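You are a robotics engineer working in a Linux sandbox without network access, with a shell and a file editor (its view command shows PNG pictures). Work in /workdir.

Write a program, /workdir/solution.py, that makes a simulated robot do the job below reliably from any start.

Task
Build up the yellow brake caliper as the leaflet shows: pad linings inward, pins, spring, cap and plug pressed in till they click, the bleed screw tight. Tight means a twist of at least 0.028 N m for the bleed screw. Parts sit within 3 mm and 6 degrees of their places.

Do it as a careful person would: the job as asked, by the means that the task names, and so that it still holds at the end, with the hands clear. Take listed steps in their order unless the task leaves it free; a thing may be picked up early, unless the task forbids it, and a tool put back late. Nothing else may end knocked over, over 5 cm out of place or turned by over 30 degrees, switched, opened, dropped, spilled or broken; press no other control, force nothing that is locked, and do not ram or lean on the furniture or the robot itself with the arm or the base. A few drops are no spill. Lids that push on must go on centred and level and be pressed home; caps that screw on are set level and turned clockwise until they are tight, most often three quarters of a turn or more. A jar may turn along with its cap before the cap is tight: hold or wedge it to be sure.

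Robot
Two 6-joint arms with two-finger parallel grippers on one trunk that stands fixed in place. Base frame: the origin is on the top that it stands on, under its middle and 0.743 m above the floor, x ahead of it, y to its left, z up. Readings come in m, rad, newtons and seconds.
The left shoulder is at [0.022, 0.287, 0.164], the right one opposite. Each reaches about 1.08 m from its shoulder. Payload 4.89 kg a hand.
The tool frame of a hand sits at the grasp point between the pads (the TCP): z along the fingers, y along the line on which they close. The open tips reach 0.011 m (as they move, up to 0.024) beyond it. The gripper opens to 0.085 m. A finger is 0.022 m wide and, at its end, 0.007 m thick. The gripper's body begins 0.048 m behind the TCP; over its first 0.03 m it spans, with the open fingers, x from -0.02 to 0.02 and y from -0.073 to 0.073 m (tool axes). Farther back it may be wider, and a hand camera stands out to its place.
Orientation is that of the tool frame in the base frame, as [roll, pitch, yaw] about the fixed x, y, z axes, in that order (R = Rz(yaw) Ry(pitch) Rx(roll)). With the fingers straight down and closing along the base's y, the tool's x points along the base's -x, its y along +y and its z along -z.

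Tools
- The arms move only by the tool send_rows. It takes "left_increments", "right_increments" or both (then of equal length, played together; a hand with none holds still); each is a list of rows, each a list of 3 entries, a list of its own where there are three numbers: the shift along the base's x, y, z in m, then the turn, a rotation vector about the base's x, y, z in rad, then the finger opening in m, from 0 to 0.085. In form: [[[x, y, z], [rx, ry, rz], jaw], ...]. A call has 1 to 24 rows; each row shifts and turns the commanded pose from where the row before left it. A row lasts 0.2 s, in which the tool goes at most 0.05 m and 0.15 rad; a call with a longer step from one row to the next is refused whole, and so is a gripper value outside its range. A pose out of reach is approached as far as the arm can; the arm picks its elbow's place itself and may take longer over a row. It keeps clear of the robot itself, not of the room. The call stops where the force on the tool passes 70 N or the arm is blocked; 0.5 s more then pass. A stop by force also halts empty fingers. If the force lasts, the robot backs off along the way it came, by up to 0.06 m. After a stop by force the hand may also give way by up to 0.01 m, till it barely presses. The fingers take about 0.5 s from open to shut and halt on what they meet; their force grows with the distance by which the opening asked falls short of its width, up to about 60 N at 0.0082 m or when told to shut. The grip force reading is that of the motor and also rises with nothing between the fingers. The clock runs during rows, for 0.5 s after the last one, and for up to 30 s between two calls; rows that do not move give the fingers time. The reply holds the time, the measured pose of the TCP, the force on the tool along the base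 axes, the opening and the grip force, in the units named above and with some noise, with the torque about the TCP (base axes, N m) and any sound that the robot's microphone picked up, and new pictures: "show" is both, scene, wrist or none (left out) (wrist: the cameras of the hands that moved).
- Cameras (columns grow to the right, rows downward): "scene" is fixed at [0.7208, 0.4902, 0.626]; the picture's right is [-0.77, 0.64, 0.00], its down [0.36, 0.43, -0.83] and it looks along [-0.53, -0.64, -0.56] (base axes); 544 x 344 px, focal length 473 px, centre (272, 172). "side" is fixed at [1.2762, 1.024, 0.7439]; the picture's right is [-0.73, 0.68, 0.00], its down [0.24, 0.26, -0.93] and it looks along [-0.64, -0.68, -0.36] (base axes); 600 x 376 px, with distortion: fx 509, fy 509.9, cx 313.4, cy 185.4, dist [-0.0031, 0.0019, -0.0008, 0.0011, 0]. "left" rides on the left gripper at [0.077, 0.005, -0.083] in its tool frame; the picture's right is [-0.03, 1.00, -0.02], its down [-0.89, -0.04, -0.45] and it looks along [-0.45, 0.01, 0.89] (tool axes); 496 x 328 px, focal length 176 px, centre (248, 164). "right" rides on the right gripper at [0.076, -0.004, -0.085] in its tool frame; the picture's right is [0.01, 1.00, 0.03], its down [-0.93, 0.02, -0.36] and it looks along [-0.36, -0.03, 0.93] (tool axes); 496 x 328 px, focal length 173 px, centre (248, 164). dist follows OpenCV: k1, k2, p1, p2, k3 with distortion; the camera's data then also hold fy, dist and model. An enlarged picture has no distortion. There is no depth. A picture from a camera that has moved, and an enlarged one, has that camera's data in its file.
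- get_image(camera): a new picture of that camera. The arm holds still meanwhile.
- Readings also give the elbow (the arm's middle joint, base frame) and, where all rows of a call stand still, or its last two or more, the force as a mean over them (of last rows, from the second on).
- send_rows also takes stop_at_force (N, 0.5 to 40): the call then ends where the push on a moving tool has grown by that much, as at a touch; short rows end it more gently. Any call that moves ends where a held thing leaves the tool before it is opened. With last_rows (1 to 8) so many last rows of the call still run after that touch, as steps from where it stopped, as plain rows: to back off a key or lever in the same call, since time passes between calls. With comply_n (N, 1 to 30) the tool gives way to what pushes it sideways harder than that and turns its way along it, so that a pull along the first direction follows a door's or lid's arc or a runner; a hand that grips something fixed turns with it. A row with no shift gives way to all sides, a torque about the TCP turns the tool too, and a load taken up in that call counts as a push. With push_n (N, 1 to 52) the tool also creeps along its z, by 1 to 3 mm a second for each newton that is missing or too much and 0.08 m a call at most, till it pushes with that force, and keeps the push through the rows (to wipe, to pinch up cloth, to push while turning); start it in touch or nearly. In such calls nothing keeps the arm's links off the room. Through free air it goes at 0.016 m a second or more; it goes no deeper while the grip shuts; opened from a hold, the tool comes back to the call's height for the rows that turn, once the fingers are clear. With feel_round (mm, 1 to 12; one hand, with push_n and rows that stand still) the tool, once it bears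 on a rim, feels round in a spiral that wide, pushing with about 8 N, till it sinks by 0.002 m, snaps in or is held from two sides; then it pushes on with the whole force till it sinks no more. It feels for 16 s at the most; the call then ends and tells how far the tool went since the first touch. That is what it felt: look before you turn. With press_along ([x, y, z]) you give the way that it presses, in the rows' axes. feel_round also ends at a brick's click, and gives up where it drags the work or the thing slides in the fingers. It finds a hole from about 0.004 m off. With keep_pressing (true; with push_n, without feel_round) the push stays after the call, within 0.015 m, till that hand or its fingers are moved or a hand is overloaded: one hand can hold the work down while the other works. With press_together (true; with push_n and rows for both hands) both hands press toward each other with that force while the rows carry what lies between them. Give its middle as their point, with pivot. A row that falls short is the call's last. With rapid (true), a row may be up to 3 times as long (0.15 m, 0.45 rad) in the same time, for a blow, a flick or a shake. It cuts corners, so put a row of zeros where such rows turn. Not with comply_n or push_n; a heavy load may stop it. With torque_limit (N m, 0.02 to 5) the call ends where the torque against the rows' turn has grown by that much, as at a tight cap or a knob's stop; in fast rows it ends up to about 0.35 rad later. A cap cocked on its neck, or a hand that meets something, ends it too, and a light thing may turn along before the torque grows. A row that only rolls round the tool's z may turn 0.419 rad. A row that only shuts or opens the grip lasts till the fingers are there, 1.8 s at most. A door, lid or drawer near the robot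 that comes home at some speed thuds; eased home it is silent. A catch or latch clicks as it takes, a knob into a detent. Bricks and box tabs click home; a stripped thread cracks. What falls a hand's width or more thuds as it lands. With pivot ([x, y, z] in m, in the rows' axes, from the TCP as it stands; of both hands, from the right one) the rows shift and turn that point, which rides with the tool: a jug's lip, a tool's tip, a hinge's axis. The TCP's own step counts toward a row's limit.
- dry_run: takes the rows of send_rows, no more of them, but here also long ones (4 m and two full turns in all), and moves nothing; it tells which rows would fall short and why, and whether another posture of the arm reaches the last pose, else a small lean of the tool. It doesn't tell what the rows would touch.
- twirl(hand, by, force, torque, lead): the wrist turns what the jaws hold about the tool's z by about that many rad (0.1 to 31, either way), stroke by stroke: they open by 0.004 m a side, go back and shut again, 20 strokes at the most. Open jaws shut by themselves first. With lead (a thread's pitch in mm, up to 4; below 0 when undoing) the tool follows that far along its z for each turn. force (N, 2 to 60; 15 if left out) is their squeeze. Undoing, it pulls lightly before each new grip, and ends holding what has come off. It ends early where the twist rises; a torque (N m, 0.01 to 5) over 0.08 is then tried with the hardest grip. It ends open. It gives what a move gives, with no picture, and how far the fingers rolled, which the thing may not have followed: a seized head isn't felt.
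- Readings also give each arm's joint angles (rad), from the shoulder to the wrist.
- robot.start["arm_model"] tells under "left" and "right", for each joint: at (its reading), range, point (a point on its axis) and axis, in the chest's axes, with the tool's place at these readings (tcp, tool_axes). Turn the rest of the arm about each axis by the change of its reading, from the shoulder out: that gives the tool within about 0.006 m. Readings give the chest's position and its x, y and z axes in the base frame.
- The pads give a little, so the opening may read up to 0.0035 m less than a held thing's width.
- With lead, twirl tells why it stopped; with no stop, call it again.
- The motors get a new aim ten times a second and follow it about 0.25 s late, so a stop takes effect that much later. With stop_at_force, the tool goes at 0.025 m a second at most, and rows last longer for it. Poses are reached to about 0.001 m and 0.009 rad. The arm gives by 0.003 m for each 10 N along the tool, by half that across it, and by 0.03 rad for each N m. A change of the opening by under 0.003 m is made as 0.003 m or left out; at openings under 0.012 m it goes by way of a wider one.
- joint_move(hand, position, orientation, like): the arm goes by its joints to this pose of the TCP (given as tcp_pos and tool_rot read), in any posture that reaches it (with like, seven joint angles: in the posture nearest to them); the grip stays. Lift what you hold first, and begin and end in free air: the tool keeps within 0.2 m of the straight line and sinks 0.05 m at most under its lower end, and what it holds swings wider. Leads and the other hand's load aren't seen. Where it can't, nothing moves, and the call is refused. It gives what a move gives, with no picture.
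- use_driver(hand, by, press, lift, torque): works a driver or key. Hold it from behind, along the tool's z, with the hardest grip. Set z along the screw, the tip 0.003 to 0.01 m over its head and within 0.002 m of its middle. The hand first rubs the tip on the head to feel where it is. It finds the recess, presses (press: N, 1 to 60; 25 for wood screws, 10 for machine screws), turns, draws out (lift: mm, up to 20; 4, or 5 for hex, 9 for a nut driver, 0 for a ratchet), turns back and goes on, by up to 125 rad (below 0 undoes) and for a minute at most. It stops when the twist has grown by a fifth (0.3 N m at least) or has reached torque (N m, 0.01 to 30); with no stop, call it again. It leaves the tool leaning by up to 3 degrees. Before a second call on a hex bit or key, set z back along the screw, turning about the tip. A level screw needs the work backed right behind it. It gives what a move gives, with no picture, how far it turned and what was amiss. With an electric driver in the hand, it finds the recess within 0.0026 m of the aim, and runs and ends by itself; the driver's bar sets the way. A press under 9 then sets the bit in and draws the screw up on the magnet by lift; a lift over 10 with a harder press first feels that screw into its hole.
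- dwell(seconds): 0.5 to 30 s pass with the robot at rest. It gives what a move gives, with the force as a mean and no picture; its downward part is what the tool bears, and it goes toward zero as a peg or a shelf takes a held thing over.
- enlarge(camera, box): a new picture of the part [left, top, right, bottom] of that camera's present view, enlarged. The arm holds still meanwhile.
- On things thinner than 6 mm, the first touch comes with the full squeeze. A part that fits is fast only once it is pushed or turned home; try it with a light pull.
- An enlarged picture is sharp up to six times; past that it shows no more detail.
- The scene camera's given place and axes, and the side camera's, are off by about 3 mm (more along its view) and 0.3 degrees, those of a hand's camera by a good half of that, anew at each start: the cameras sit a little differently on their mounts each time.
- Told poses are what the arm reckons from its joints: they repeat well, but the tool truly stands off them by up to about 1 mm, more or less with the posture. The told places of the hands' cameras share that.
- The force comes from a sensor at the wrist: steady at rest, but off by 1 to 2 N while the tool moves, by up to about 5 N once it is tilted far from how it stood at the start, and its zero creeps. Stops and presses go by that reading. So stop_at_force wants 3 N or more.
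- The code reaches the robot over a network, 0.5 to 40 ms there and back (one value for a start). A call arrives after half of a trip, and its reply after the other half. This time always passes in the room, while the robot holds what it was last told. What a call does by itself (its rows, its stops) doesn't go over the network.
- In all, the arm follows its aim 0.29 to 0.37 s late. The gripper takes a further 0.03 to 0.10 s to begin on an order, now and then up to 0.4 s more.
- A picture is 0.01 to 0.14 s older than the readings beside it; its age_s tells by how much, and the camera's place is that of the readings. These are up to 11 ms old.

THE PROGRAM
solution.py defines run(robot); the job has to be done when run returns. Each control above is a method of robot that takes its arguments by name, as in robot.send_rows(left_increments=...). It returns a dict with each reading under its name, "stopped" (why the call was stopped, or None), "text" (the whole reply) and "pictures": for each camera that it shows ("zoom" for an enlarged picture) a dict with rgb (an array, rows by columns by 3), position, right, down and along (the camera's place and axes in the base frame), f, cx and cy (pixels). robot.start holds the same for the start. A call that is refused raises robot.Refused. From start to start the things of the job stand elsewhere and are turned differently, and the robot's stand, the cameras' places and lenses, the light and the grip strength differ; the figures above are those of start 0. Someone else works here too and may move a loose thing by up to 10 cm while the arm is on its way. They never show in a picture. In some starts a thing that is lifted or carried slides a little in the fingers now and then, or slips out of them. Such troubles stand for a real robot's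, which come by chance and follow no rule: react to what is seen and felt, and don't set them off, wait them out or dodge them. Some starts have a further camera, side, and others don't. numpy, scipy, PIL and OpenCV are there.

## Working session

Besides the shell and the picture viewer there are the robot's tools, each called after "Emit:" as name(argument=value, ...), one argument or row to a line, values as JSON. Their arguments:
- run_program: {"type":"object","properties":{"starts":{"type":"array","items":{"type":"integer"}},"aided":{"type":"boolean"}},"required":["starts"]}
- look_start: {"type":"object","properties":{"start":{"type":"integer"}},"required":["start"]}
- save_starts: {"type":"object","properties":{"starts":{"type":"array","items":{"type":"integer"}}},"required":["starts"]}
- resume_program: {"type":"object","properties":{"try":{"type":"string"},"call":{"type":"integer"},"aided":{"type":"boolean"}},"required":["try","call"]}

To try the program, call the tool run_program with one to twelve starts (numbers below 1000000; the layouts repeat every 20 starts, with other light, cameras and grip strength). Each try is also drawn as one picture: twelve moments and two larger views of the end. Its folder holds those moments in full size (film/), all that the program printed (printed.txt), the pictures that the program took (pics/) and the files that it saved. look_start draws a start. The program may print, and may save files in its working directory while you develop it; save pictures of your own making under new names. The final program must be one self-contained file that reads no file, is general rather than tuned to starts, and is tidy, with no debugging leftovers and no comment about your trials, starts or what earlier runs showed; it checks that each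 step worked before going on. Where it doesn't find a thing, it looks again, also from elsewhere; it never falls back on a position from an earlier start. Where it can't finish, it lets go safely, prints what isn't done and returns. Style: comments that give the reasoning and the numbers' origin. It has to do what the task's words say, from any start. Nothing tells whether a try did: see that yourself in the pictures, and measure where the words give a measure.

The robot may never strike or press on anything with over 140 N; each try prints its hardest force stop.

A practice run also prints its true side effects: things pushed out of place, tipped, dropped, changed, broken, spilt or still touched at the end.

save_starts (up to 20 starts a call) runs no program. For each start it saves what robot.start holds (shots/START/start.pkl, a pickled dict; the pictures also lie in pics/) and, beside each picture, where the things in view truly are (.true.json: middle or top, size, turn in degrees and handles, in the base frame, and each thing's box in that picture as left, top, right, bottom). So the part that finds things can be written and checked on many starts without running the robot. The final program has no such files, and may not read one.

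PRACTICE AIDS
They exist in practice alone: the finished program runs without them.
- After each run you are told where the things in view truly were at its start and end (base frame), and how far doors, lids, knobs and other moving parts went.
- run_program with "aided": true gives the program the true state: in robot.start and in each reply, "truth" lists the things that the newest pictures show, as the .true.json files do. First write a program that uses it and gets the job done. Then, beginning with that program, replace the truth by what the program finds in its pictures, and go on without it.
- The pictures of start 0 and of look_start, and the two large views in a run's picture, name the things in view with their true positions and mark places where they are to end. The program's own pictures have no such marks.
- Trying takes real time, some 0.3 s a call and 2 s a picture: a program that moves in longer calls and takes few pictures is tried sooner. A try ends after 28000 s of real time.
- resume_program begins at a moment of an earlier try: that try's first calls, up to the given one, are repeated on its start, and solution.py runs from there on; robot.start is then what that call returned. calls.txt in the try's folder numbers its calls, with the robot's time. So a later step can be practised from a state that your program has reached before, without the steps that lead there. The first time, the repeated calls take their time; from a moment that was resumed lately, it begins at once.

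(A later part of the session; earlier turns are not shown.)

```bash
cd /workdir; python3 -c "
import json,pickle
for s in range(20):
    t=json.load(open(f'shots/{s}/pics/000_scene.true.json'))['things']
    d=pickle.load(open(f'shots/{s}/start.pkl','rb'))
    print(s, list(d['pictures']), d['left_tcp_pos'], d['right_tcp_pos'], d['pictures']['scene']['position'], d['pictures']['scene']['f'],d['pictures']['left']['f'],d['pictures']['right']['f'])
    for x in t: print('   ',x['name'],x['centre'],x['size'],x['yaw'],x['tilt'],x['foot_top_z'])
"; python3 -c "
import numpy, scipy, cv2, PIL; print(numpy.__version__, scipy.__version__, cv2.__version__, PIL.__version__)
try:
    import matplotlib; print(matplotlib.__version__)
except Exception as e: print(e)"
```

```text
0 ['scene', 'right', 'left', 'side'] [0.5422, 0.1445, 0.3376] [0.4525, -0.3316, 0.3521] [0.7208 0.4902 0.626 ] 472.6 176.4 173.4
    caliper pad [0.265, -0.225, 0.045] [0.07, 0.014, 0.069] -86.0 0 [0.01, 0.079]
    caliper pad [0.201, -0.229, 0.045] [0.07, 0.014, 0.069] -86.0 0 [0.01, 0.079]
    pad pin [0.221, 0.107, 0.028] [0.009, 0.009, 0.089] 101.0 90 [0.022, 0.033]
    pad pin [0.212, 0.152, 0.028] [0.009, 0.009, 0.089] 101.0 90 [0.022, 0.033]
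    pad spring [0.107, -0.207, 0.01] [0.093, 0.02, 0.026] 99.0 0 [-0.003, 0.023]
    bleed screw [0.157, 0.189, 0.02] [0.012, 0.01, 0.03] -94.0 0 [0.005, 0.035]
    dust cap [0.242, 0.215, 0.023] [0.013, 0.013, 0.014] 118.0 0 [0.016, 0.03]
    inlet plug [0.149, 0.234, 0.018] [0.017, 0.017, 0.022] -12.0 0 [0.006, 0.029]
    pad rack [0.233, -0.227, 0.011] [0.102, 0.12, 0.028] 94.0 0 [-0.003, 0.025]
1 ['scene', 'right', 'left', 'side'] [0.5185, 0.2159, 0.3136] [0.5161, -0.2203, 0.3839] [ 1.1218 -0.6491  0.3655] 472.6 140.8 159.8
    caliper pad [0.505, -0.252, 0.044] [0.075, 0.015, 0.073] 100.0 0 [0.007, 0.081]
    caliper pad [0.437, -0.264, 0.044] [0.075, 0.015, 0.073] 100.0 0 [0.007, 0.081]
    pad pin [0.455, 0.154, 0.026] [0.01, 0.01, 0.094] 91.0 90 [0.02, 0.032]
    pad pin [0.455, 0.203, 0.026] [0.01, 0.01, 0.094] 91.0 90 [0.02, 0.032]
    pad spring [0.358, -0.312, 0.007] [0.099, 0.022, 0.027] 87.0 0 [-0.006, 0.021]
    bleed screw [0.404, 0.251, 0.018] [0.012, 0.011, 0.031] 59.0 0 [0.002, 0.034]
    dust cap [0.471, 0.238, 0.021] [0.013, 0.013, 0.015] 76.0 0 [0.013, 0.028]
    inlet plug [0.403, 0.3, 0.015] [0.018, 0.018, 0.024] -172.0 0 [0.004, 0.027]
    small parts block [0.448, 0.227, 0.01] [0.206, 0.147, 0.033] 91.0 0 [-0.006, 0.027]
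    pad rack [0.471, -0.258, 0.008] [0.108, 0.128, 0.029] 100.0 0 [-0.006, 0.023]
    leaflet [0.209, 0.017, 0.129] [0.43, 0.197, 0.272] 96.0 0 [-0.006, 0.265]
2 ['scene', 'right', 'left', 'side'] [0.5538, 0.0897, 0.3294] [0.2926, -0.2554, 0.3065] [ 0.9985 -0.6949  0.6357] 472.6 150.3 168.0
    caliper pad [0.452, -0.355, 0.044] [0.072, 0.014, 0.071] 127.0 0 [0.008, 0.08]
    caliper pad [0.399, -0.395, 0.044] [0.072, 0.014, 0.071] 127.0 0 [0.008, 0.08]
    pad pin [0.564, 0.041, 0.026] [0.01, 0.01, 0.091] 125.0 90 [0.021, 0.032]
    pad pin [0.537, 0.08, 0.026] [0.01, 0.01, 0.091] 125.0 90 [0.021, 0.032]
    pad spring [0.376, -0.259, 0.008] [0.096, 0.021, 0.026] 113.0 0 [-0.005, 0.021]
    bleed screw [0.47, 0.092, 0.019] [0.012, 0.01, 0.03] 55.0 0 [0.003, 0.034]
    dust cap [0.506, 0.131, 0.021] [0.013, 0.013, 0.014] 46.0 0 [0.014, 0.028]
    inlet plug [0.443, 0.131, 0.016] [0.017, 0.017, 0.023] 153.0 0 [0.005, 0.027]
    small parts block [0.519, 0.097, 0.011] [0.2, 0.143, 0.032] 125.0 0 [-0.005, 0.027]
    leaflet [0.175, -0.053, 0.12] [0.395, 0.181, 0.25] 88.0 0 [-0.005, 0.245]
    pad rack [0.426, -0.375, 0.009] [0.105, 0.124, 0.029] 127.0 0 [-0.005, 0.024]
3 ['scene', 'right', 'left', 'side'] [0.3387, 0.1905, 0.3327] [0.6533, -0.2818, 0.2718] [ 0.7138 -0.3564  0.9543] 465.6 151.4 147.4
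    caliper pad [0.066, 0.225, 0.047] [0.074, 0.015, 0.073] -52.0 0 [0.011, 0.083]
    caliper pad [0.12, 0.266, 0.047] [0.074, 0.015, 0.073] -52.0 0 [0.011, 0.083]
    pad pin [0.129, -0.152, 0.029] [0.01, 0.01, 0.093] -78.0 90 [0.023, 0.035]
    pad pin [0.139, -0.2, 0.029] [0.01, 0.01, 0.093] -78.0 90 [0.023, 0.035]
    pad spring [0.265, 0.158, 0.01] [0.098, 0.021, 0.027] -86.0 0 [-0.003, 0.024]
    bleed screw [0.198, -0.237, 0.021] [0.012, 0.011, 0.031] -24.0 0 [0.006, 0.037]
    dust cap [0.107, -0.25, 0.024] [0.013, 0.013, 0.015] -46.0 0 [0.016, 0.031]
    inlet plug [0.208, -0.285, 0.018] [0.018, 0.018, 0.023] -5.0 0 [0.007, 0.03]
    leaflet [0.494, 0.128, 0.13] [0.421, 0.193, 0.266] -103.0 0 [-0.003, 0.263]
    pad rack [0.093, 0.245, 0.012] [0.107, 0.126, 0.029] -52.0 0 [-0.003, 0.026]
4 ['scene', 'right', 'left', 'side'] [0.547, 0.1229, 0.2998] [0.4791, -0.2922, 0.2951] [ 0.9503 -0.5156  1.0457] 472.6 163.4 169.9
    caliper pad [0.182, -0.267, 0.045] [0.072, 0.014, 0.071] -98.0 0 [0.01, 0.081]
    caliper pad [0.116, -0.258, 0.045] [0.072, 0.014, 0.071] -98.0 0 [0.01, 0.081]
    pad pin [0.095, 0.166, 0.028] [0.01, 0.01, 0.091] 97.0 90 [0.022, 0.033]
    pad pin [0.089, 0.213, 0.028] [0.01, 0.01, 0.091] 97.0 90 [0.022, 0.033]
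    pad spring [0.03, -0.254, 0.009] [0.096, 0.021, 0.026] 91.0 0 [-0.004, 0.022]
    pad rack [0.149, -0.263, 0.01] [0.105, 0.124, 0.029] 82.0 0 [-0.004, 0.025]
5 ['scene', 'right', 'left', 'side'] [0.4645, 0.097, 0.3141] [0.6532, -0.282, 0.2714] [0.9107 0.4454 0.796 ] 409.1 162.5 151.7
    caliper pad [0.513, -0.416, 0.045] [0.074, 0.015, 0.073] 80.0 0 [0.009, 0.082]
    caliper pad [0.446, -0.405, 0.045] [0.074, 0.015, 0.073] 80.0 0 [0.009, 0.082]
    pad pin [0.531, 0.084, 0.027] [0.01, 0.01, 0.093] 91.0 90 [0.021, 0.033]
    pad pin [0.529, 0.132, 0.027] [0.01, 0.01, 0.093] 91.0 90 [0.021, 0.033]
    pad spring [0.346, -0.381, 0.009] [0.098, 0.021, 0.027] 85.0 0 [-0.005, 0.022]
    bleed screw [0.478, 0.18, 0.019] [0.012, 0.011, 0.031] 103.0 0 [0.004, 0.035]
    dust cap [0.562, 0.166, 0.022] [0.013, 0.013, 0.015] -71.0 0 [0.015, 0.029]
    inlet plug [0.477, 0.228, 0.017] [0.018, 0.018, 0.023] -113.0 0 [0.005, 0.028]
    leaflet [0.284, 0.026, 0.12] [0.394, 0.181, 0.249] 77.0 0 [-0.005, 0.244]
    small parts block [0.523, 0.156, 0.012] [0.204, 0.146, 0.033] 91.0 0 [-0.005, 0.028]
    pad rack [0.479, -0.41, 0.01] [0.107, 0.126, 0.029] 80.0 0 [-0.005, 0.025]
6 ['scene', 'right', 'left', 'side'] [0.551, 0.1063, 0.3212] [0.46, -0.3949, 0.3335] [ 0.7374 -0.255   0.8911] 424.9 159.7 150.3
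    caliper pad [0.054, 0.135, 0.044] [0.076, 0.015, 0.074] 90.0 0 [0.007, 0.081]
    caliper pad [0.123, 0.135, 0.044] [0.076, 0.015, 0.074] 90.0 0 [0.007, 0.081]
    pad pin [0.221, -0.234, 0.025] [0.01, 0.01, 0.095] -83.0 90 [0.019, 0.031]
    pad pin [0.227, -0.283, 0.025] [0.01, 0.01, 0.095] -83.0 90 [0.019, 0.031]
    pad spring [0.194, 0.23, 0.006] [0.1, 0.022, 0.027] -93.0 0 [-0.007, 0.02]
    bleed screw [0.283, -0.326, 0.017] [0.013, 0.011, 0.032] -40.0 1 [0.001, 0.033]
    dust cap [0.198, -0.328, 0.02] [0.014, 0.014, 0.015] -157.0 0 [0.013, 0.027]
    inlet plug [0.29, -0.376, 0.015] [0.018, 0.018, 0.024] -92.0 0 [0.003, 0.026]
    leaflet [0.44, -0.158, 0.129] [0.431, 0.198, 0.273] -90.0 0 [-0.007, 0.265]
    brake cleaner can [0.564, 0.404, 0.108] [0.065, 0.065, 0.231] -78.0 0 [-0.007, 0.223]
    small parts block [0.236, -0.307, 0.009] [0.209, 0.149, 0.033] -83.0 0 [-0.007, 0.026]
7 ['scene', 'right', 'left', 'side'] [0.5354, 0.1679, 0.3456] [0.421, -0.219, 0.3405] [0.3899 0.7098 0.723 ] 472.6 145.0 152.0
    caliper pad [0.51, -0.216, 0.042] [0.074, 0.015, 0.073] 116.0 0 [0.005, 0.078]
    caliper pad [0.449, -0.246, 0.042] [0.074, 0.015, 0.073] 116.0 0 [0.005, 0.078]
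    pad pin [0.307, 0.135, 0.024] [0.01, 0.01, 0.093] 126.0 90 [0.018, 0.03]
    pad pin [0.278, 0.174, 0.024] [0.01, 0.01, 0.093] 126.0 90 [0.018, 0.03]
    pad spring [0.313, -0.215, 0.005] [0.098, 0.021, 0.027] 114.0 0 [-0.008, 0.019]
    bleed screw [0.21, 0.183, 0.016] [0.012, 0.011, 0.031] -77.0 0 [0.0, 0.031]
    dust cap [0.265, 0.249, 0.019] [0.013, 0.013, 0.015] -33.0 0 [0.011, 0.026]
    inlet plug [0.181, 0.222, 0.013] [0.017, 0.017, 0.023] -127.0 0 [0.002, 0.025]
    pad rack [0.48, -0.231, 0.006] [0.107, 0.126, 0.029] 116.0 0 [-0.008, 0.021]
    leaflet [0.178, -0.267, 0.121] [0.41, 0.188, 0.259] 125.0 0 [-0.008, 0.251]
    small parts block [0.259, 0.19, 0.008] [0.204, 0.146, 0.033] 126.0 0 [-0.008, 0.024]
8 ['scene', 'right', 'left', 'side'] [0.3885, 0.0015, 0.3826] [0.5122, -0.4809, 0.3417] [0.9384 0.4592 0.7196] 418.4 154.2 167.3
    caliper pad [0.505, -0.363, 0.05] [0.075, 0.015, 0.074] 139.0 0 [0.013, 0.087]
    caliper pad [0.46, -0.415, 0.05] [0.075, 0.015, 0.074] 139.0 0 [0.013, 0.087]
    pad pin [0.516, 0.032, 0.032] [0.01, 0.01, 0.095] 74.0 90 [0.026, 0.038]
    pad pin [0.529, 0.08, 0.032] [0.01, 0.01, 0.095] 74.0 90 [0.026, 0.038]
    pad spring [0.301, -0.373, 0.013] [0.1, 0.022, 0.027] 84.0 0 [-0.001, 0.027]
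    bleed screw [0.494, 0.141, 0.024] [0.013, 0.011, 0.032] 89.0 0 [0.008, 0.04]
    dust cap [0.578, 0.101, 0.026] [0.013, 0.013, 0.015] -30.0 0 [0.019, 0.034]
    inlet plug [0.507, 0.189, 0.021] [0.018, 0.018, 0.024] 172.0 0 [0.009, 0.033]
    leaflet [0.279, -0.018, 0.141] [0.447, 0.205, 0.283] 84.0 0 [-0.001, 0.282]
    pad rack [0.483, -0.389, 0.014] [0.109, 0.129, 0.03] 139.0 0 [-0.001, 0.029]
    small parts block [0.53, 0.105, 0.016] [0.208, 0.148, 0.033] 74.0 0 [-0.001, 0.032]
9 ['scene', 'right', 'left', 'side'] [0.5563, 0.0729, 0.3463] [0.4328, -0.3568, 0.369] [0.9017 0.5255 0.6677] 445.1 154.0 175.3
    caliper pad [0.43, -0.36, 0.05] [0.074, 0.015, 0.072] -109.0 0 [0.013, 0.086]
    caliper pad [0.374, -0.32, 0.05] [0.074, 0.015, 0.072] -110.0 0 [0.013, 0.086]
    pad pin [0.418, 0.061, 0.032] [0.01, 0.01, 0.093] 73.0 90 [0.026, 0.038]
    pad pin [0.432, 0.107, 0.032] [0.01, 0.01, 0.093] 73.0 90 [0.026, 0.038]
    pad spring [0.269, -0.348, 0.013] [0.097, 0.021, 0.027] 77.0 0 [0.0, 0.027]
    bleed screw [0.399, 0.168, 0.024] [0.012, 0.011, 0.031] -125.0 0 [0.008, 0.039]
    dust cap [0.466, 0.173, 0.026] [0.013, 0.013, 0.015] -142.0 0 [0.019, 0.034]
    inlet plug [0.414, 0.215, 0.021] [0.017, 0.017, 0.023] -49.0 0 [0.01, 0.033]
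    pad rack [0.399, -0.35, 0.014] [0.107, 0.126, 0.029] 71.0 0 [0.0, 0.029]
    small parts block [0.434, 0.132, 0.016] [0.203, 0.145, 0.032] 73.0 0 [0.0, 0.032]
10 ['scene', 'right', 'left', 'side'] [0.3862, -0.0409, 0.3288] [0.2802, -0.7287, 0.3245] [-0.4623  0.2505  0.7689] 352.6 145.1 150.9
    caliper pad [0.147, -0.28, 0.041] [0.071, 0.014, 0.07] 44.0 0 [0.006, 0.076]
    caliper pad [0.101, -0.232, 0.041] [0.071, 0.014, 0.07] 44.0 0 [0.006, 0.076]
    pad pin [0.219, 0.097, 0.024] [0.009, 0.009, 0.09] 101.0 90 [0.018, 0.03]
    pad pin [0.21, 0.143, 0.024] [0.009, 0.009, 0.09] 101.0 90 [0.018, 0.03]
    pad spring [0.006, -0.292, 0.006] [0.094, 0.021, 0.026] 113.0 0 [-0.007, 0.019]
    bleed screw [0.154, 0.179, 0.016] [0.012, 0.01, 0.03] 146.0 0 [0.001, 0.031]
    dust cap [0.21, 0.207, 0.019] [0.013, 0.013, 0.014] -165.0 0 [0.012, 0.026]
    inlet plug [0.145, 0.225, 0.014] [0.017, 0.017, 0.022] 65.0 0 [0.003, 0.025]
    small parts block [0.2, 0.164, 0.009] [0.197, 0.14, 0.031] 101.0 0 [-0.007, 0.025]
11 ['scene', 'right', 'left', 'side'] [0.4735, 0.0323, 0.3883] [0.4693, -0.4125, 0.3466] [1.1418 0.4267 1.1098] 472.6 171.0 164.5
    caliper pad [0.529, -0.451, 0.046] [0.072, 0.014, 0.071] 70.0 0 [0.01, 0.081]
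    caliper pad [0.466, -0.428, 0.046] [0.072, 0.014, 0.071] 70.0 0 [0.01, 0.081]
    pad pin [0.588, 0.034, 0.028] [0.009, 0.009, 0.091] 95.0 90 [0.023, 0.034]
    pad pin [0.584, 0.082, 0.028] [0.009, 0.009, 0.091] 95.0 90 [0.023, 0.034]
    pad spring [0.237, -0.337, 0.01] [0.095, 0.021, 0.026] 58.0 0 [-0.003, 0.023]
    bleed screw [0.532, 0.125, 0.021] [0.012, 0.01, 0.03] -14.0 0 [0.006, 0.036]
    dust cap [0.584, 0.119, 0.023] [0.013, 0.013, 0.014] 30.0 0 [0.016, 0.03]
    inlet plug [0.528, 0.172, 0.018] [0.017, 0.017, 0.023] 32.0 0 [0.007, 0.029]
    pad rack [0.497, -0.439, 0.011] [0.104, 0.123, 0.028] 70.0 0 [-0.003, 0.026]
    leaflet [0.293, -0.021, 0.131] [0.424, 0.195, 0.268] 82.0 0 [-0.003, 0.265]
    small parts block [0.577, 0.105, 0.013] [0.199, 0.142, 0.032] 95.0 0 [-0.003, 0.029]
12 ['scene', 'right', 'left', 'side'] [0.4707, 0.063, 0.3886] [0.5719, -0.3813, 0.3843] [0.4863 0.6654 0.6136] 425.4 175.6 147.6
    caliper pad [0.526, -0.31, 0.046] [0.073, 0.014, 0.072] 82.0 0 [0.01, 0.082]
    caliper pad [0.459, -0.301, 0.046] [0.073, 0.014, 0.072] 82.0 0 [0.01, 0.082]
    pad pin [0.496, 0.098, 0.029] [0.01, 0.01, 0.092] 117.0 90 [0.023, 0.034]
    pad pin [0.474, 0.14, 0.029] [0.01, 0.01, 0.092] 117.0 90 [0.023, 0.034]
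    pad spring [0.332, -0.318, 0.01] [0.097, 0.021, 0.026] 81.0 0 [-0.003, 0.023]
    bleed screw [0.409, 0.16, 0.021] [0.012, 0.011, 0.031] 135.0 0 [0.005, 0.036]
    dust cap [0.47, 0.167, 0.023] [0.013, 0.013, 0.014] -22.0 0 [0.016, 0.031]
    inlet plug [0.386, 0.203, 0.018] [0.017, 0.017, 0.023] 63.0 0 [0.007, 0.03]
    pad rack [0.493, -0.305, 0.011] [0.106, 0.125, 0.029] 82.0 0 [-0.003, 0.026]
    small parts block [0.458, 0.159, 0.013] [0.202, 0.144, 0.032] 117.0 0 [-0.003, 0.029]
    leaflet [0.182, -0.029, 0.127] [0.412, 0.189, 0.26] 103.0 0 [-0.003, 0.257]
13 ['scene', 'right', 'left', 'side'] [0.4919, 0.2694, 0.2755] [0.4695, -0.0702, 0.3828] [ 0.383  -0.6082  0.8295] 472.6 173.8 142.4
    caliper pad [0.17, 0.236, 0.042] [0.072, 0.014, 0.071] 77.0 0 [0.006, 0.077]
    caliper pad [0.235, 0.222, 0.042] [0.072, 0.014, 0.071] 77.0 0 [0.006, 0.077]
    pad pin [0.127, -0.155, 0.024] [0.01, 0.01, 0.092] -126.0 90 [0.018, 0.03]
    pad pin [0.1, -0.194, 0.024] [0.01, 0.01, 0.092] -126.0 90 [0.018, 0.03]
    pad spring [0.337, 0.197, 0.006] [0.096, 0.021, 0.026] -103.0 0 [-0.007, 0.019]
    bleed screw [0.111, -0.261, 0.016] [0.012, 0.01, 0.031] -93.0 0 [0.001, 0.032]
    dust cap [0.041, -0.194, 0.019] [0.013, 0.013, 0.014] 105.0 0 [0.012, 0.026]
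    inlet plug [0.083, -0.3, 0.014] [0.017, 0.017, 0.023] 51.0 0 [0.002, 0.025]
    leaflet [0.404, -0.134, 0.117] [0.394, 0.181, 0.249] -74.0 0 [-0.007, 0.242]
    brake cleaner can [0.629, 0.516, 0.093] [0.066, 0.066, 0.201] -87.0 0 [-0.007, 0.194]
    pad rack [0.203, 0.229, 0.007] [0.105, 0.124, 0.029] -103.0 0 [-0.007, 0.021]
14 ['scene', 'right', 'left', 'side'] [0.5099, 0.234, 0.2832] [0.6538, -0.2819, 0.2834] [ 0.8022 -0.7351  0.4024] 467.4 167.9 145.0
    caliper pad [0.523, -0.248, 0.049] [0.073, 0.014, 0.072] 66.0 0 [0.013, 0.084]
    caliper pad [0.462, -0.221, 0.049] [0.073, 0.014, 0.072] 66.0 0 [0.013, 0.084]
    pad pin [0.419, 0.177, 0.031] [0.01, 0.01, 0.092] 60.0 90 [0.025, 0.037]
    pad pin [0.443, 0.218, 0.031] [0.01, 0.01, 0.092] 60.0 90 [0.025, 0.037]
    pad spring [0.378, -0.22, 0.013] [0.096, 0.021, 0.026] 101.0 0 [0.0, 0.026]
    bleed screw [0.424, 0.284, 0.023] [0.012, 0.011, 0.031] -19.0 0 [0.008, 0.039]
    dust cap [0.494, 0.238, 0.026] [0.013, 0.013, 0.014] 46.0 0 [0.019, 0.033]
    inlet plug [0.448, 0.325, 0.021] [0.017, 0.017, 0.023] 86.0 0 [0.009, 0.032]
    small parts block [0.45, 0.242, 0.016] [0.201, 0.143, 0.032] 60.0 0 [0.0, 0.032]
    pad rack [0.493, -0.235, 0.014] [0.105, 0.124, 0.029] 66.0 0 [0.0, 0.028]
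    leaflet [0.161, 0.028, 0.124] [0.394, 0.181, 0.249] 89.0 0 [0.0, 0.249]
15 ['scene', 'right', 'left', 'side'] [0.4586, 0.1223, 0.3829] [0.5595, -0.4523, 0.3173] [0.7526 0.5114 0.727 ] 396.2 167.0 141.2
    caliper pad [0.393, -0.305, 0.05] [0.074, 0.015, 0.073] 78.0 0 [0.013, 0.086]
    caliper pad [0.327, -0.291, 0.05] [0.074, 0.015, 0.073] 78.0 0 [0.013, 0.086]
    pad pin [0.404, 0.104, 0.032] [0.01, 0.01, 0.093] 60.0 90 [0.026, 0.038]
    pad pin [0.428, 0.146, 0.032] [0.01, 0.01, 0.093] 60.0 90 [0.026, 0.038]
    pad spring [0.227, -0.276, 0.013] [0.098, 0.021, 0.027] 74.0 0 [0.0, 0.027]
    bleed screw [0.41, 0.213, 0.024] [0.012, 0.011, 0.031] 74.0 0 [0.008, 0.04]
    dust cap [0.462, 0.183, 0.027] [0.013, 0.013, 0.015] -84.0 0 [0.019, 0.034]
    inlet plug [0.434, 0.255, 0.021] [0.018, 0.018, 0.023] -110.0 0 [0.01, 0.033]
    small parts block [0.436, 0.17, 0.016] [0.204, 0.146, 0.033] 60.0 0 [0.0, 0.032]
    pad rack [0.36, -0.298, 0.014] [0.107, 0.127, 0.029] 78.0 0 [0.0, 0.029]
    leaflet [0.208, 0.006, 0.127] [0.402, 0.185, 0.254] 89.0 0 [0.0, 0.254]
16 ['scene', 'right', 'left', 'side'] [0.5614, -0.0002, 0.3606] [0.4167, -0.3762, 0.2775] [ 0.827  -0.7349  0.7637] 471.3 150.7 174.8
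    caliper pad [0.461, -0.414, 0.044] [0.075, 0.015, 0.074] 76.0 0 [0.007, 0.081]
    caliper pad [0.394, -0.398, 0.044] [0.075, 0.015, 0.074] 76.0 0 [0.007, 0.081]
    pad pin [0.508, 0.031, 0.026] [0.01, 0.01, 0.095] 62.0 90 [0.02, 0.032]
    pad pin [0.531, 0.074, 0.026] [0.01, 0.01, 0.095] 62.0 90 [0.02, 0.032]
    pad spring [0.293, -0.36, 0.007] [0.099, 0.022, 0.027] 102.0 0 [-0.006, 0.021]
    bleed screw [0.51, 0.141, 0.018] [0.013, 0.011, 0.032] -51.0 1 [0.002, 0.034]
    dust cap [0.555, 0.09, 0.021] [0.013, 0.013, 0.015] 157.0 0 [0.013, 0.028]
    inlet plug [0.534, 0.185, 0.015] [0.018, 0.018, 0.024] 0.0 0 [0.003, 0.027]
    pad rack [0.428, -0.406, 0.008] [0.108, 0.128, 0.03] 76.0 0 [-0.006, 0.023]
    small parts block [0.538, 0.099, 0.01] [0.207, 0.148, 0.033] 62.0 0 [-0.006, 0.027]
    leaflet [0.217, -0.005, 0.129] [0.43, 0.197, 0.272] 75.0 0 [-0.006, 0.265]
17 ['scene', 'right', 'left', 'side'] [0.5535, 0.0888, 0.3699] [0.5455, -0.3507, 0.3455] [0.9156 0.5106 0.685 ] 472.6 170.1 146.8
    caliper pad [0.534, -0.303, 0.047] [0.071, 0.014, 0.07] 113.0 0 [0.011, 0.082]
    caliper pad [0.473, -0.328, 0.047] [0.071, 0.014, 0.07] 113.0 0 [0.011, 0.082]
    pad pin [0.524, 0.083, 0.029] [0.009, 0.009, 0.09] 121.0 90 [0.023, 0.035]
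    pad pin [0.5, 0.123, 0.029] [0.009, 0.009, 0.09] 121.0 90 [0.023, 0.035]
    pad spring [0.271, -0.294, 0.011] [0.094, 0.021, 0.026] 126.0 0 [-0.002, 0.024]
    bleed screw [0.435, 0.139, 0.022] [0.012, 0.01, 0.03] 71.0 0 [0.007, 0.037]
    dust cap [0.495, 0.155, 0.024] [0.013, 0.013, 0.014] -11.0 0 [0.017, 0.031]
    inlet plug [0.411, 0.179, 0.019] [0.017, 0.017, 0.023] -136.0 0 [0.008, 0.03]
    pad rack [0.503, -0.316, 0.012] [0.103, 0.122, 0.028] 113.0 0 [-0.002, 0.026]
    small parts block [0.483, 0.14, 0.014] [0.197, 0.141, 0.031] 121.0 0 [-0.002, 0.03]
    leaflet [0.225, 0.054, 0.123] [0.395, 0.181, 0.25] 86.0 0 [-0.002, 0.248]
18 ['scene', 'right', 'left', 'side'] [0.5887, 0.1581, 0.3157] [0.6325, -0.392, 0.3434] [1.0473 0.5086 0.6906] 437.8 172.4 141.4
    caliper pad [0.525, -0.375, 0.04] [0.071, 0.014, 0.07] -81.0 0 [0.005, 0.075]
    caliper pad [0.46, -0.386, 0.04] [0.071, 0.014, 0.07] -81.0 0 [0.005, 0.075]
    pad pin [0.546, 0.103, 0.023] [0.009, 0.009, 0.09] 75.0 90 [0.017, 0.029]
    pad pin [0.558, 0.148, 0.023] [0.009, 0.009, 0.09] 75.0 90 [0.017, 0.029]
    pad spring [0.332, -0.355, 0.005] [0.094, 0.021, 0.026] 94.0 0 [-0.008, 0.018]
    bleed screw [0.524, 0.206, 0.015] [0.012, 0.01, 0.03] -67.0 0 [0.001, 0.03]
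    dust cap [0.595, 0.198, 0.018] [0.013, 0.013, 0.014] -100.0 0 [0.011, 0.025]
    inlet plug [0.536, 0.251, 0.013] [0.017, 0.017, 0.022] -65.0 0 [0.002, 0.024]
    small parts block [0.559, 0.172, 0.008] [0.196, 0.14, 0.031] 75.0 0 [-0.008, 0.024]
    pad rack [0.493, -0.38, 0.006] [0.103, 0.122, 0.028] 99.0 0 [-0.008, 0.02]
    leaflet [0.299, -0.012, 0.12] [0.405, 0.186, 0.256] 80.0 0 [-0.008, 0.248]
19 ['scene', 'right', 'left', 'side'] [0.486, 0.2809, 0.3386] [0.523, -0.2023, 0.3018] [-0.0937 -0.0117  0.8483] 274.8 152.2 151.9
    caliper pad [0.123, 0.279, 0.046] [0.072, 0.014, 0.071] 81.0 0 [0.011, 0.081]
    caliper pad [0.189, 0.269, 0.046] [0.072, 0.014, 0.071] 81.0 0 [0.011, 0.081]
    pad pin [0.115, -0.146, 0.028] [0.009, 0.009, 0.091] -126.0 90 [0.023, 0.034]
    pad pin [0.088, -0.185, 0.028] [0.009, 0.009, 0.091] -126.0 90 [0.023, 0.034]
    pad spring [0.263, 0.106, 0.01] [0.095, 0.021, 0.026] -94.0 0 [-0.003, 0.023]
    bleed screw [0.099, -0.251, 0.021] [0.012, 0.01, 0.03] -116.0 0 [0.006, 0.036]
    dust cap [0.031, -0.193, 0.023] [0.013, 0.013, 0.014] 76.0 0 [0.016, 0.03]
    inlet plug [0.072, -0.29, 0.018] [0.017, 0.017, 0.023] 130.0 0 [0.007, 0.03]
    leaflet [0.423, -0.178, 0.131] [0.423, 0.194, 0.267] -110.0 0 [-0.003, 0.264]
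    brake cleaner can [0.643, 0.477, 0.111] [0.062, 0.062, 0.228] -88.0 0 [-0.003, 0.225]
2.3.5 1.16.1 4.12.0 12.3.0
No module named 'matplotlib'
```

```bash
cd /workdir; mkdir -p v; python3 -c "
import cv2,numpy as np
ims=[cv2.imread(f'shots/{s}/pics/000_scene.png') for s in range(20)]
print([i.shape for i in ims])
ims=[cv2.resize(i,(544,344)) for i in ims]
cv2.imwrite('v/m.png',np.vstack([np.hstack(ims[r*3:r*3+3]) for r in range(4)]))
"
```

```text
[(344, 544, 3), (344, 544, 3), (344, 544, 3), (344, 544, 3), (344, 544, 3), (344, 544, 3), (344, 544, 3), (344, 544, 3), (344, 544, 3), (344, 544, 3), (344, 544, 3), (344, 544, 3), (344, 544, 3), (344, 544, 3), (344, 544, 3), (344, 544, 3), (344, 544, 3), (344, 544, 3), (344, 544, 3), (344, 544, 3)]
```

View /workdir/v/m.png

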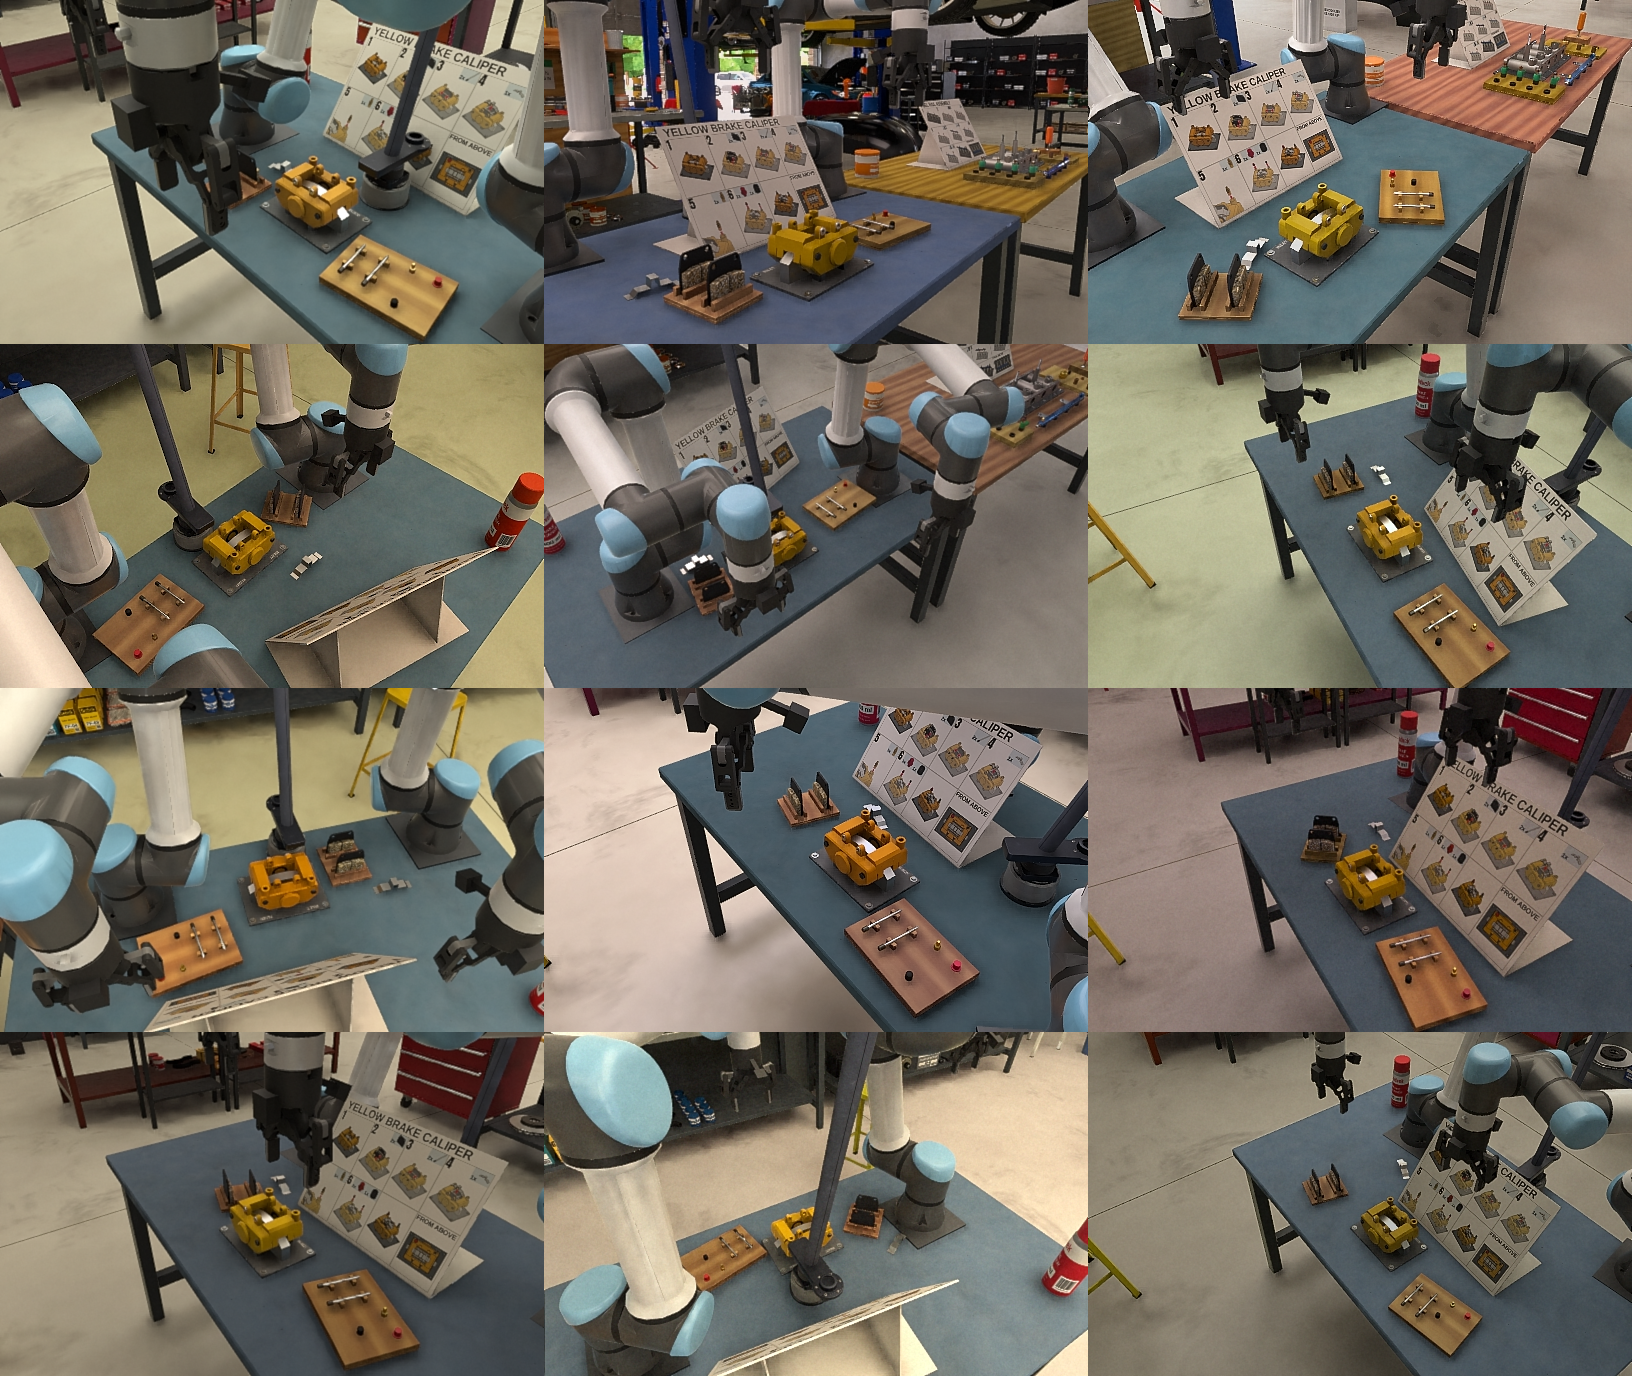

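```bash
cd /workdir; python3 -c "
import cv2,numpy as np
ims=[cv2.imread(f'shots/{s}/pics/000_scene.png') for s in range(12,20)]
ims.append(cv2.resize(cv2.imread('shots/19/pics/000_side.png'),(544,344)))
cv2.imwrite('v/m.png',np.vstack([np.hstack(ims[r*3:r*3+3]) for r in range(3)]))
"
```

```text
(no output)
```

View /workdir/v/m.png

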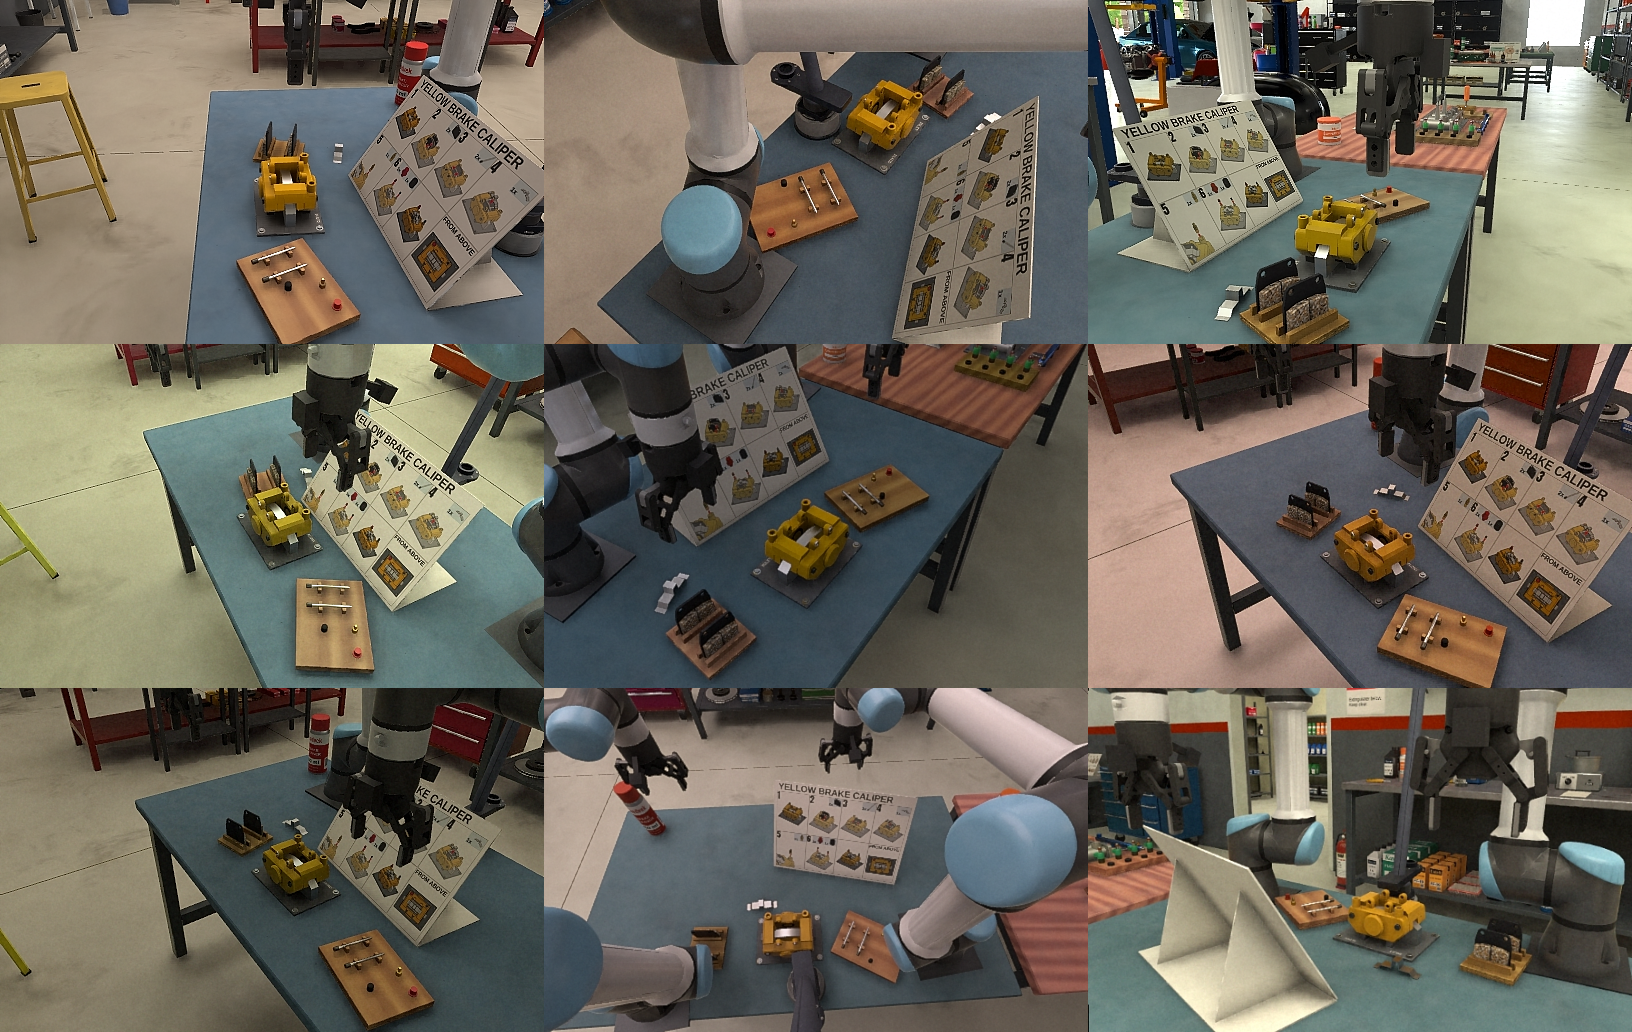

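Emit:
look_start(
  start=2,
)

```text
clock: 0.0
left_tcp_pos: [0.5538, 0.0897, 0.3294]
left_tool_rot: [3.141, 0.0, 3.141]
left_contact_force: [0.0, 0.0, 0.0]
left_torque: [0.0, 0.0, 0.0]
left_finger_gap: 0.0853
left_gripper_force: 0.0
left_joint angles: [0.363, 0.206, 0.0, 1.388, 1.593, 1.571, 0.363]
left_elbow: [0.139, 0.3832, 0.5802]
right_tcp_pos: [0.2926, -0.2554, 0.3065]
right_tool_rot: [-3.141, 0.0, -3.142]
right_contact_force: [0.0, 0.0, 0.0]
right_torque: [0.0, 0.0, 0.0]
right_finger_gap: 0.0853
right_gripper_force: 0.0
right_joint angles: [0.126, -0.599, 0.0, 2.084, 1.485, 1.571, 0.124]
right_elbow: [-0.178, -0.4429, 0.515]
chest position: [-0.0, -0.0, 0.1641]
chest axes: [[1.0, 0.0003, 0.0], [-0.0003, 1.0, 0.0], [0.0, 0.0, 1.0]]
pictures: runs/002_start2/pics/000_scene.png, runs/002_start2/pics/000_right.png, runs/002_start2/pics/000_left.png, runs/002_start2/pics/000_side.png
```

```bash
cd /workdir; cat > solution.py <<'EOF'
import numpy as np, cv2, pickle
def run(robot):
    print(robot.start.get('truth'))
    for i,(c,b) in enumerate([('scene',[70,60,260,230]),('scene',[75,95,165,165]),('scene',[145,70,235,140]),('scene',[105,145,195,225]),('scene',[170,125,260,195]),('scene',[180,175,295,295]),('scene',[85,230,185,325]),('scene',[285,160,365,230])]):
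        r=robot.enlarge(camera=c,box=b)
        print(r['text'], {k:{a:(b.shape if a=='rgb' else b) for a,b in p.items()} for k,p in r['pictures'].items()})
    print(dir(robot))
EOF
```

```text
(no output)
```

Emit:
run_program(
  starts=[2],
  aided=true,
)

```text
start 2: the program ran to its end; ended at 0 s after 8 calls; force stops 0; side effects: none; picture: runs/003_start2/film.png
truly, at the start (base frame, m): caliper pad middle [0.452, -0.355, 0.044], turned 127.0 degrees; caliper pad middle [0.399, -0.395, 0.044], turned 127.0 degrees; pad pin middle [0.564, 0.041, 0.026], turned 125.0 degrees; pad pin middle [0.537, 0.08, 0.026], turned 125.0 degrees; pad spring middle [0.376, -0.259, 0.008], turned 113.0 degrees; bleed screw middle [0.47, 0.092, 0.019], turned 55.0 degrees; dust cap middle [0.506, 0.131, 0.021], turned 46.0 degrees; inlet plug middle [0.443, 0.131, 0.016], turned 153.0 degrees; small parts block middle [0.519, 0.097, 0.011], turned 125.0 degrees; leaflet middle [0.175, -0.053, 0.12], turned 88.0 degrees; pad rack middle [0.426, -0.375, 0.009], turned 127.0 degrees
truly, at the end (base frame, m): caliper pad middle [0.452, -0.355, 0.044], turned 127.0 degrees; caliper pad middle [0.399, -0.395, 0.044], turned 127.0 degrees; pad pin middle [0.564, 0.041, 0.026], turned 125.0 degrees; pad pin middle [0.537, 0.08, 0.026], turned 125.0 degrees; pad spring middle [0.376, -0.259, 0.008], turned 113.0 degrees; bleed screw middle [0.47, 0.092, 0.019], turned 55.0 degrees; dust cap middle [0.506, 0.131, 0.021], turned 46.0 degrees; inlet plug middle [0.443, 0.131, 0.016], turned 153.0 degrees; small parts block middle [0.519, 0.097, 0.011], turned 125.0 degrees; leaflet middle [0.175, -0.053, 0.12], turned 88.0 degrees; pad rack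 middle [0.426, -0.375, 0.009], turned 127.0 degrees
4087, -0.8528]), 'along': array([-0.531 ,  0.6673, -0.5223]), 'f': 2322.3, 'cx': 1019.0, 'cy': 378.4, 'age_s': 0.129, 'rgb': (344, 544, 3)}}
4.91 times; it has an f, cx and cy of its own {'zoom': {'position': array([ 0.9985, -0.6949,  0.6357]), 'right': array([0.7825, 0.6226, 0.    ]), 'down': array([ 0.3252, -0.4087, -0.8528]), 'along': array([-0.531 ,  0.6673, -0.5223]), 'f': 2322.3, 'cx': 675.0, 'cy': 501.3, 'age_s': 0.116, 'rgb': (344, 544, 3)}}
4.30 times; it has an f, cx and cy of its own {'zoom': {'position': array([ 0.9985, -0.6949,  0.6357]), 'right': array([0.7825, 0.6226, 0.    ]), 'down': array([ 0.3252, -0.4087, -0.8528]), 'along': array([-0.531 ,  0.6673, -0.5223]), 'f': 2032.0, 'cx': 796.6, 'cy': 116.1, 'age_s': 0.126, 'rgb': (344, 544, 3)}}
4.91 times; it has an f, cx and cy of its own {'zoom': {'position': array([ 0.9985, -0.6949,  0.6357]), 'right': array([0.7825, 0.6226, 0.    ]), 'down': array([ 0.3252, -0.4087, -0.8528]), 'along': array([-0.531 ,  0.6673, -0.5223]), 'f': 2322.3, 'cx': 552.1, 'cy': 231.0, 'age_s': 0.113, 'rgb': (344, 544, 3)}}
2.87 times; it has an f, cx and cy of its own {'zoom': {'position': array([ 0.9985, -0.6949,  0.6357]), 'right': array([0.7825, 0.6226, 0.    ]), 'down': array([ 0.3252, -0.4087, -0.8528]), 'along': array([-0.531 ,  0.6673, -0.5223]), 'f': 1354.7, 'cx': 370.9, 'cy': -8.6, 'age_s': 0.133, 'rgb': (344, 544, 3)}}
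3.62 times; it has an f, cx and cy of its own {'zoom': {'position': array([ 0.9985, -0.6949,  0.6357]), 'right': array([0.7825, 0.6226, 0.    ]), 'down': array([ 0.3252, -0.4087, -0.8528]), 'along': array([-0.531 ,  0.6673, -0.5223]), 'f': 1711.2, 'cx': 768.1, 'cy': -210.0, 'age_s': 0.12, 'rgb': (344, 544, 3)}}
4.91 times; it has an f, cx and cy of its own {'zoom': {'position': array([ 0.9985, -0.6949,  0.6357]), 'right': array([0.7825, 0.6226, 0.    ]), 'down': array([ 0.3252, -0.4087, -0.8528]), 'along': array([-0.531 ,  0.6673, -0.5223]), 'f': 2322.3, 'cx': 11.5, 'cy': 59.0, 'age_s': 0.14, 'rgb': (344, 544, 3)}}
['Refused', '__class__', '__copy__', '__deepcopy__', '__delattr__', '__dict__', '__dir__', '__doc__', '__eq__', '__firstlineno__', '__format__', '__ge__', '__getattr__', '__getattribute__', '__getstate__', '__gt__', '__hash__', '__init__', '__init_subclass__', '__le__', '__lt__', '__module__', '__ne__', '__new__', '__reduce__', '__reduce_ex__', '__repr__', '__setattr__', '__sizeof__', '__static_attributes__', '__str__', '__subclasshook__', '__weakref__', '_answer', '_n', 'start']
```

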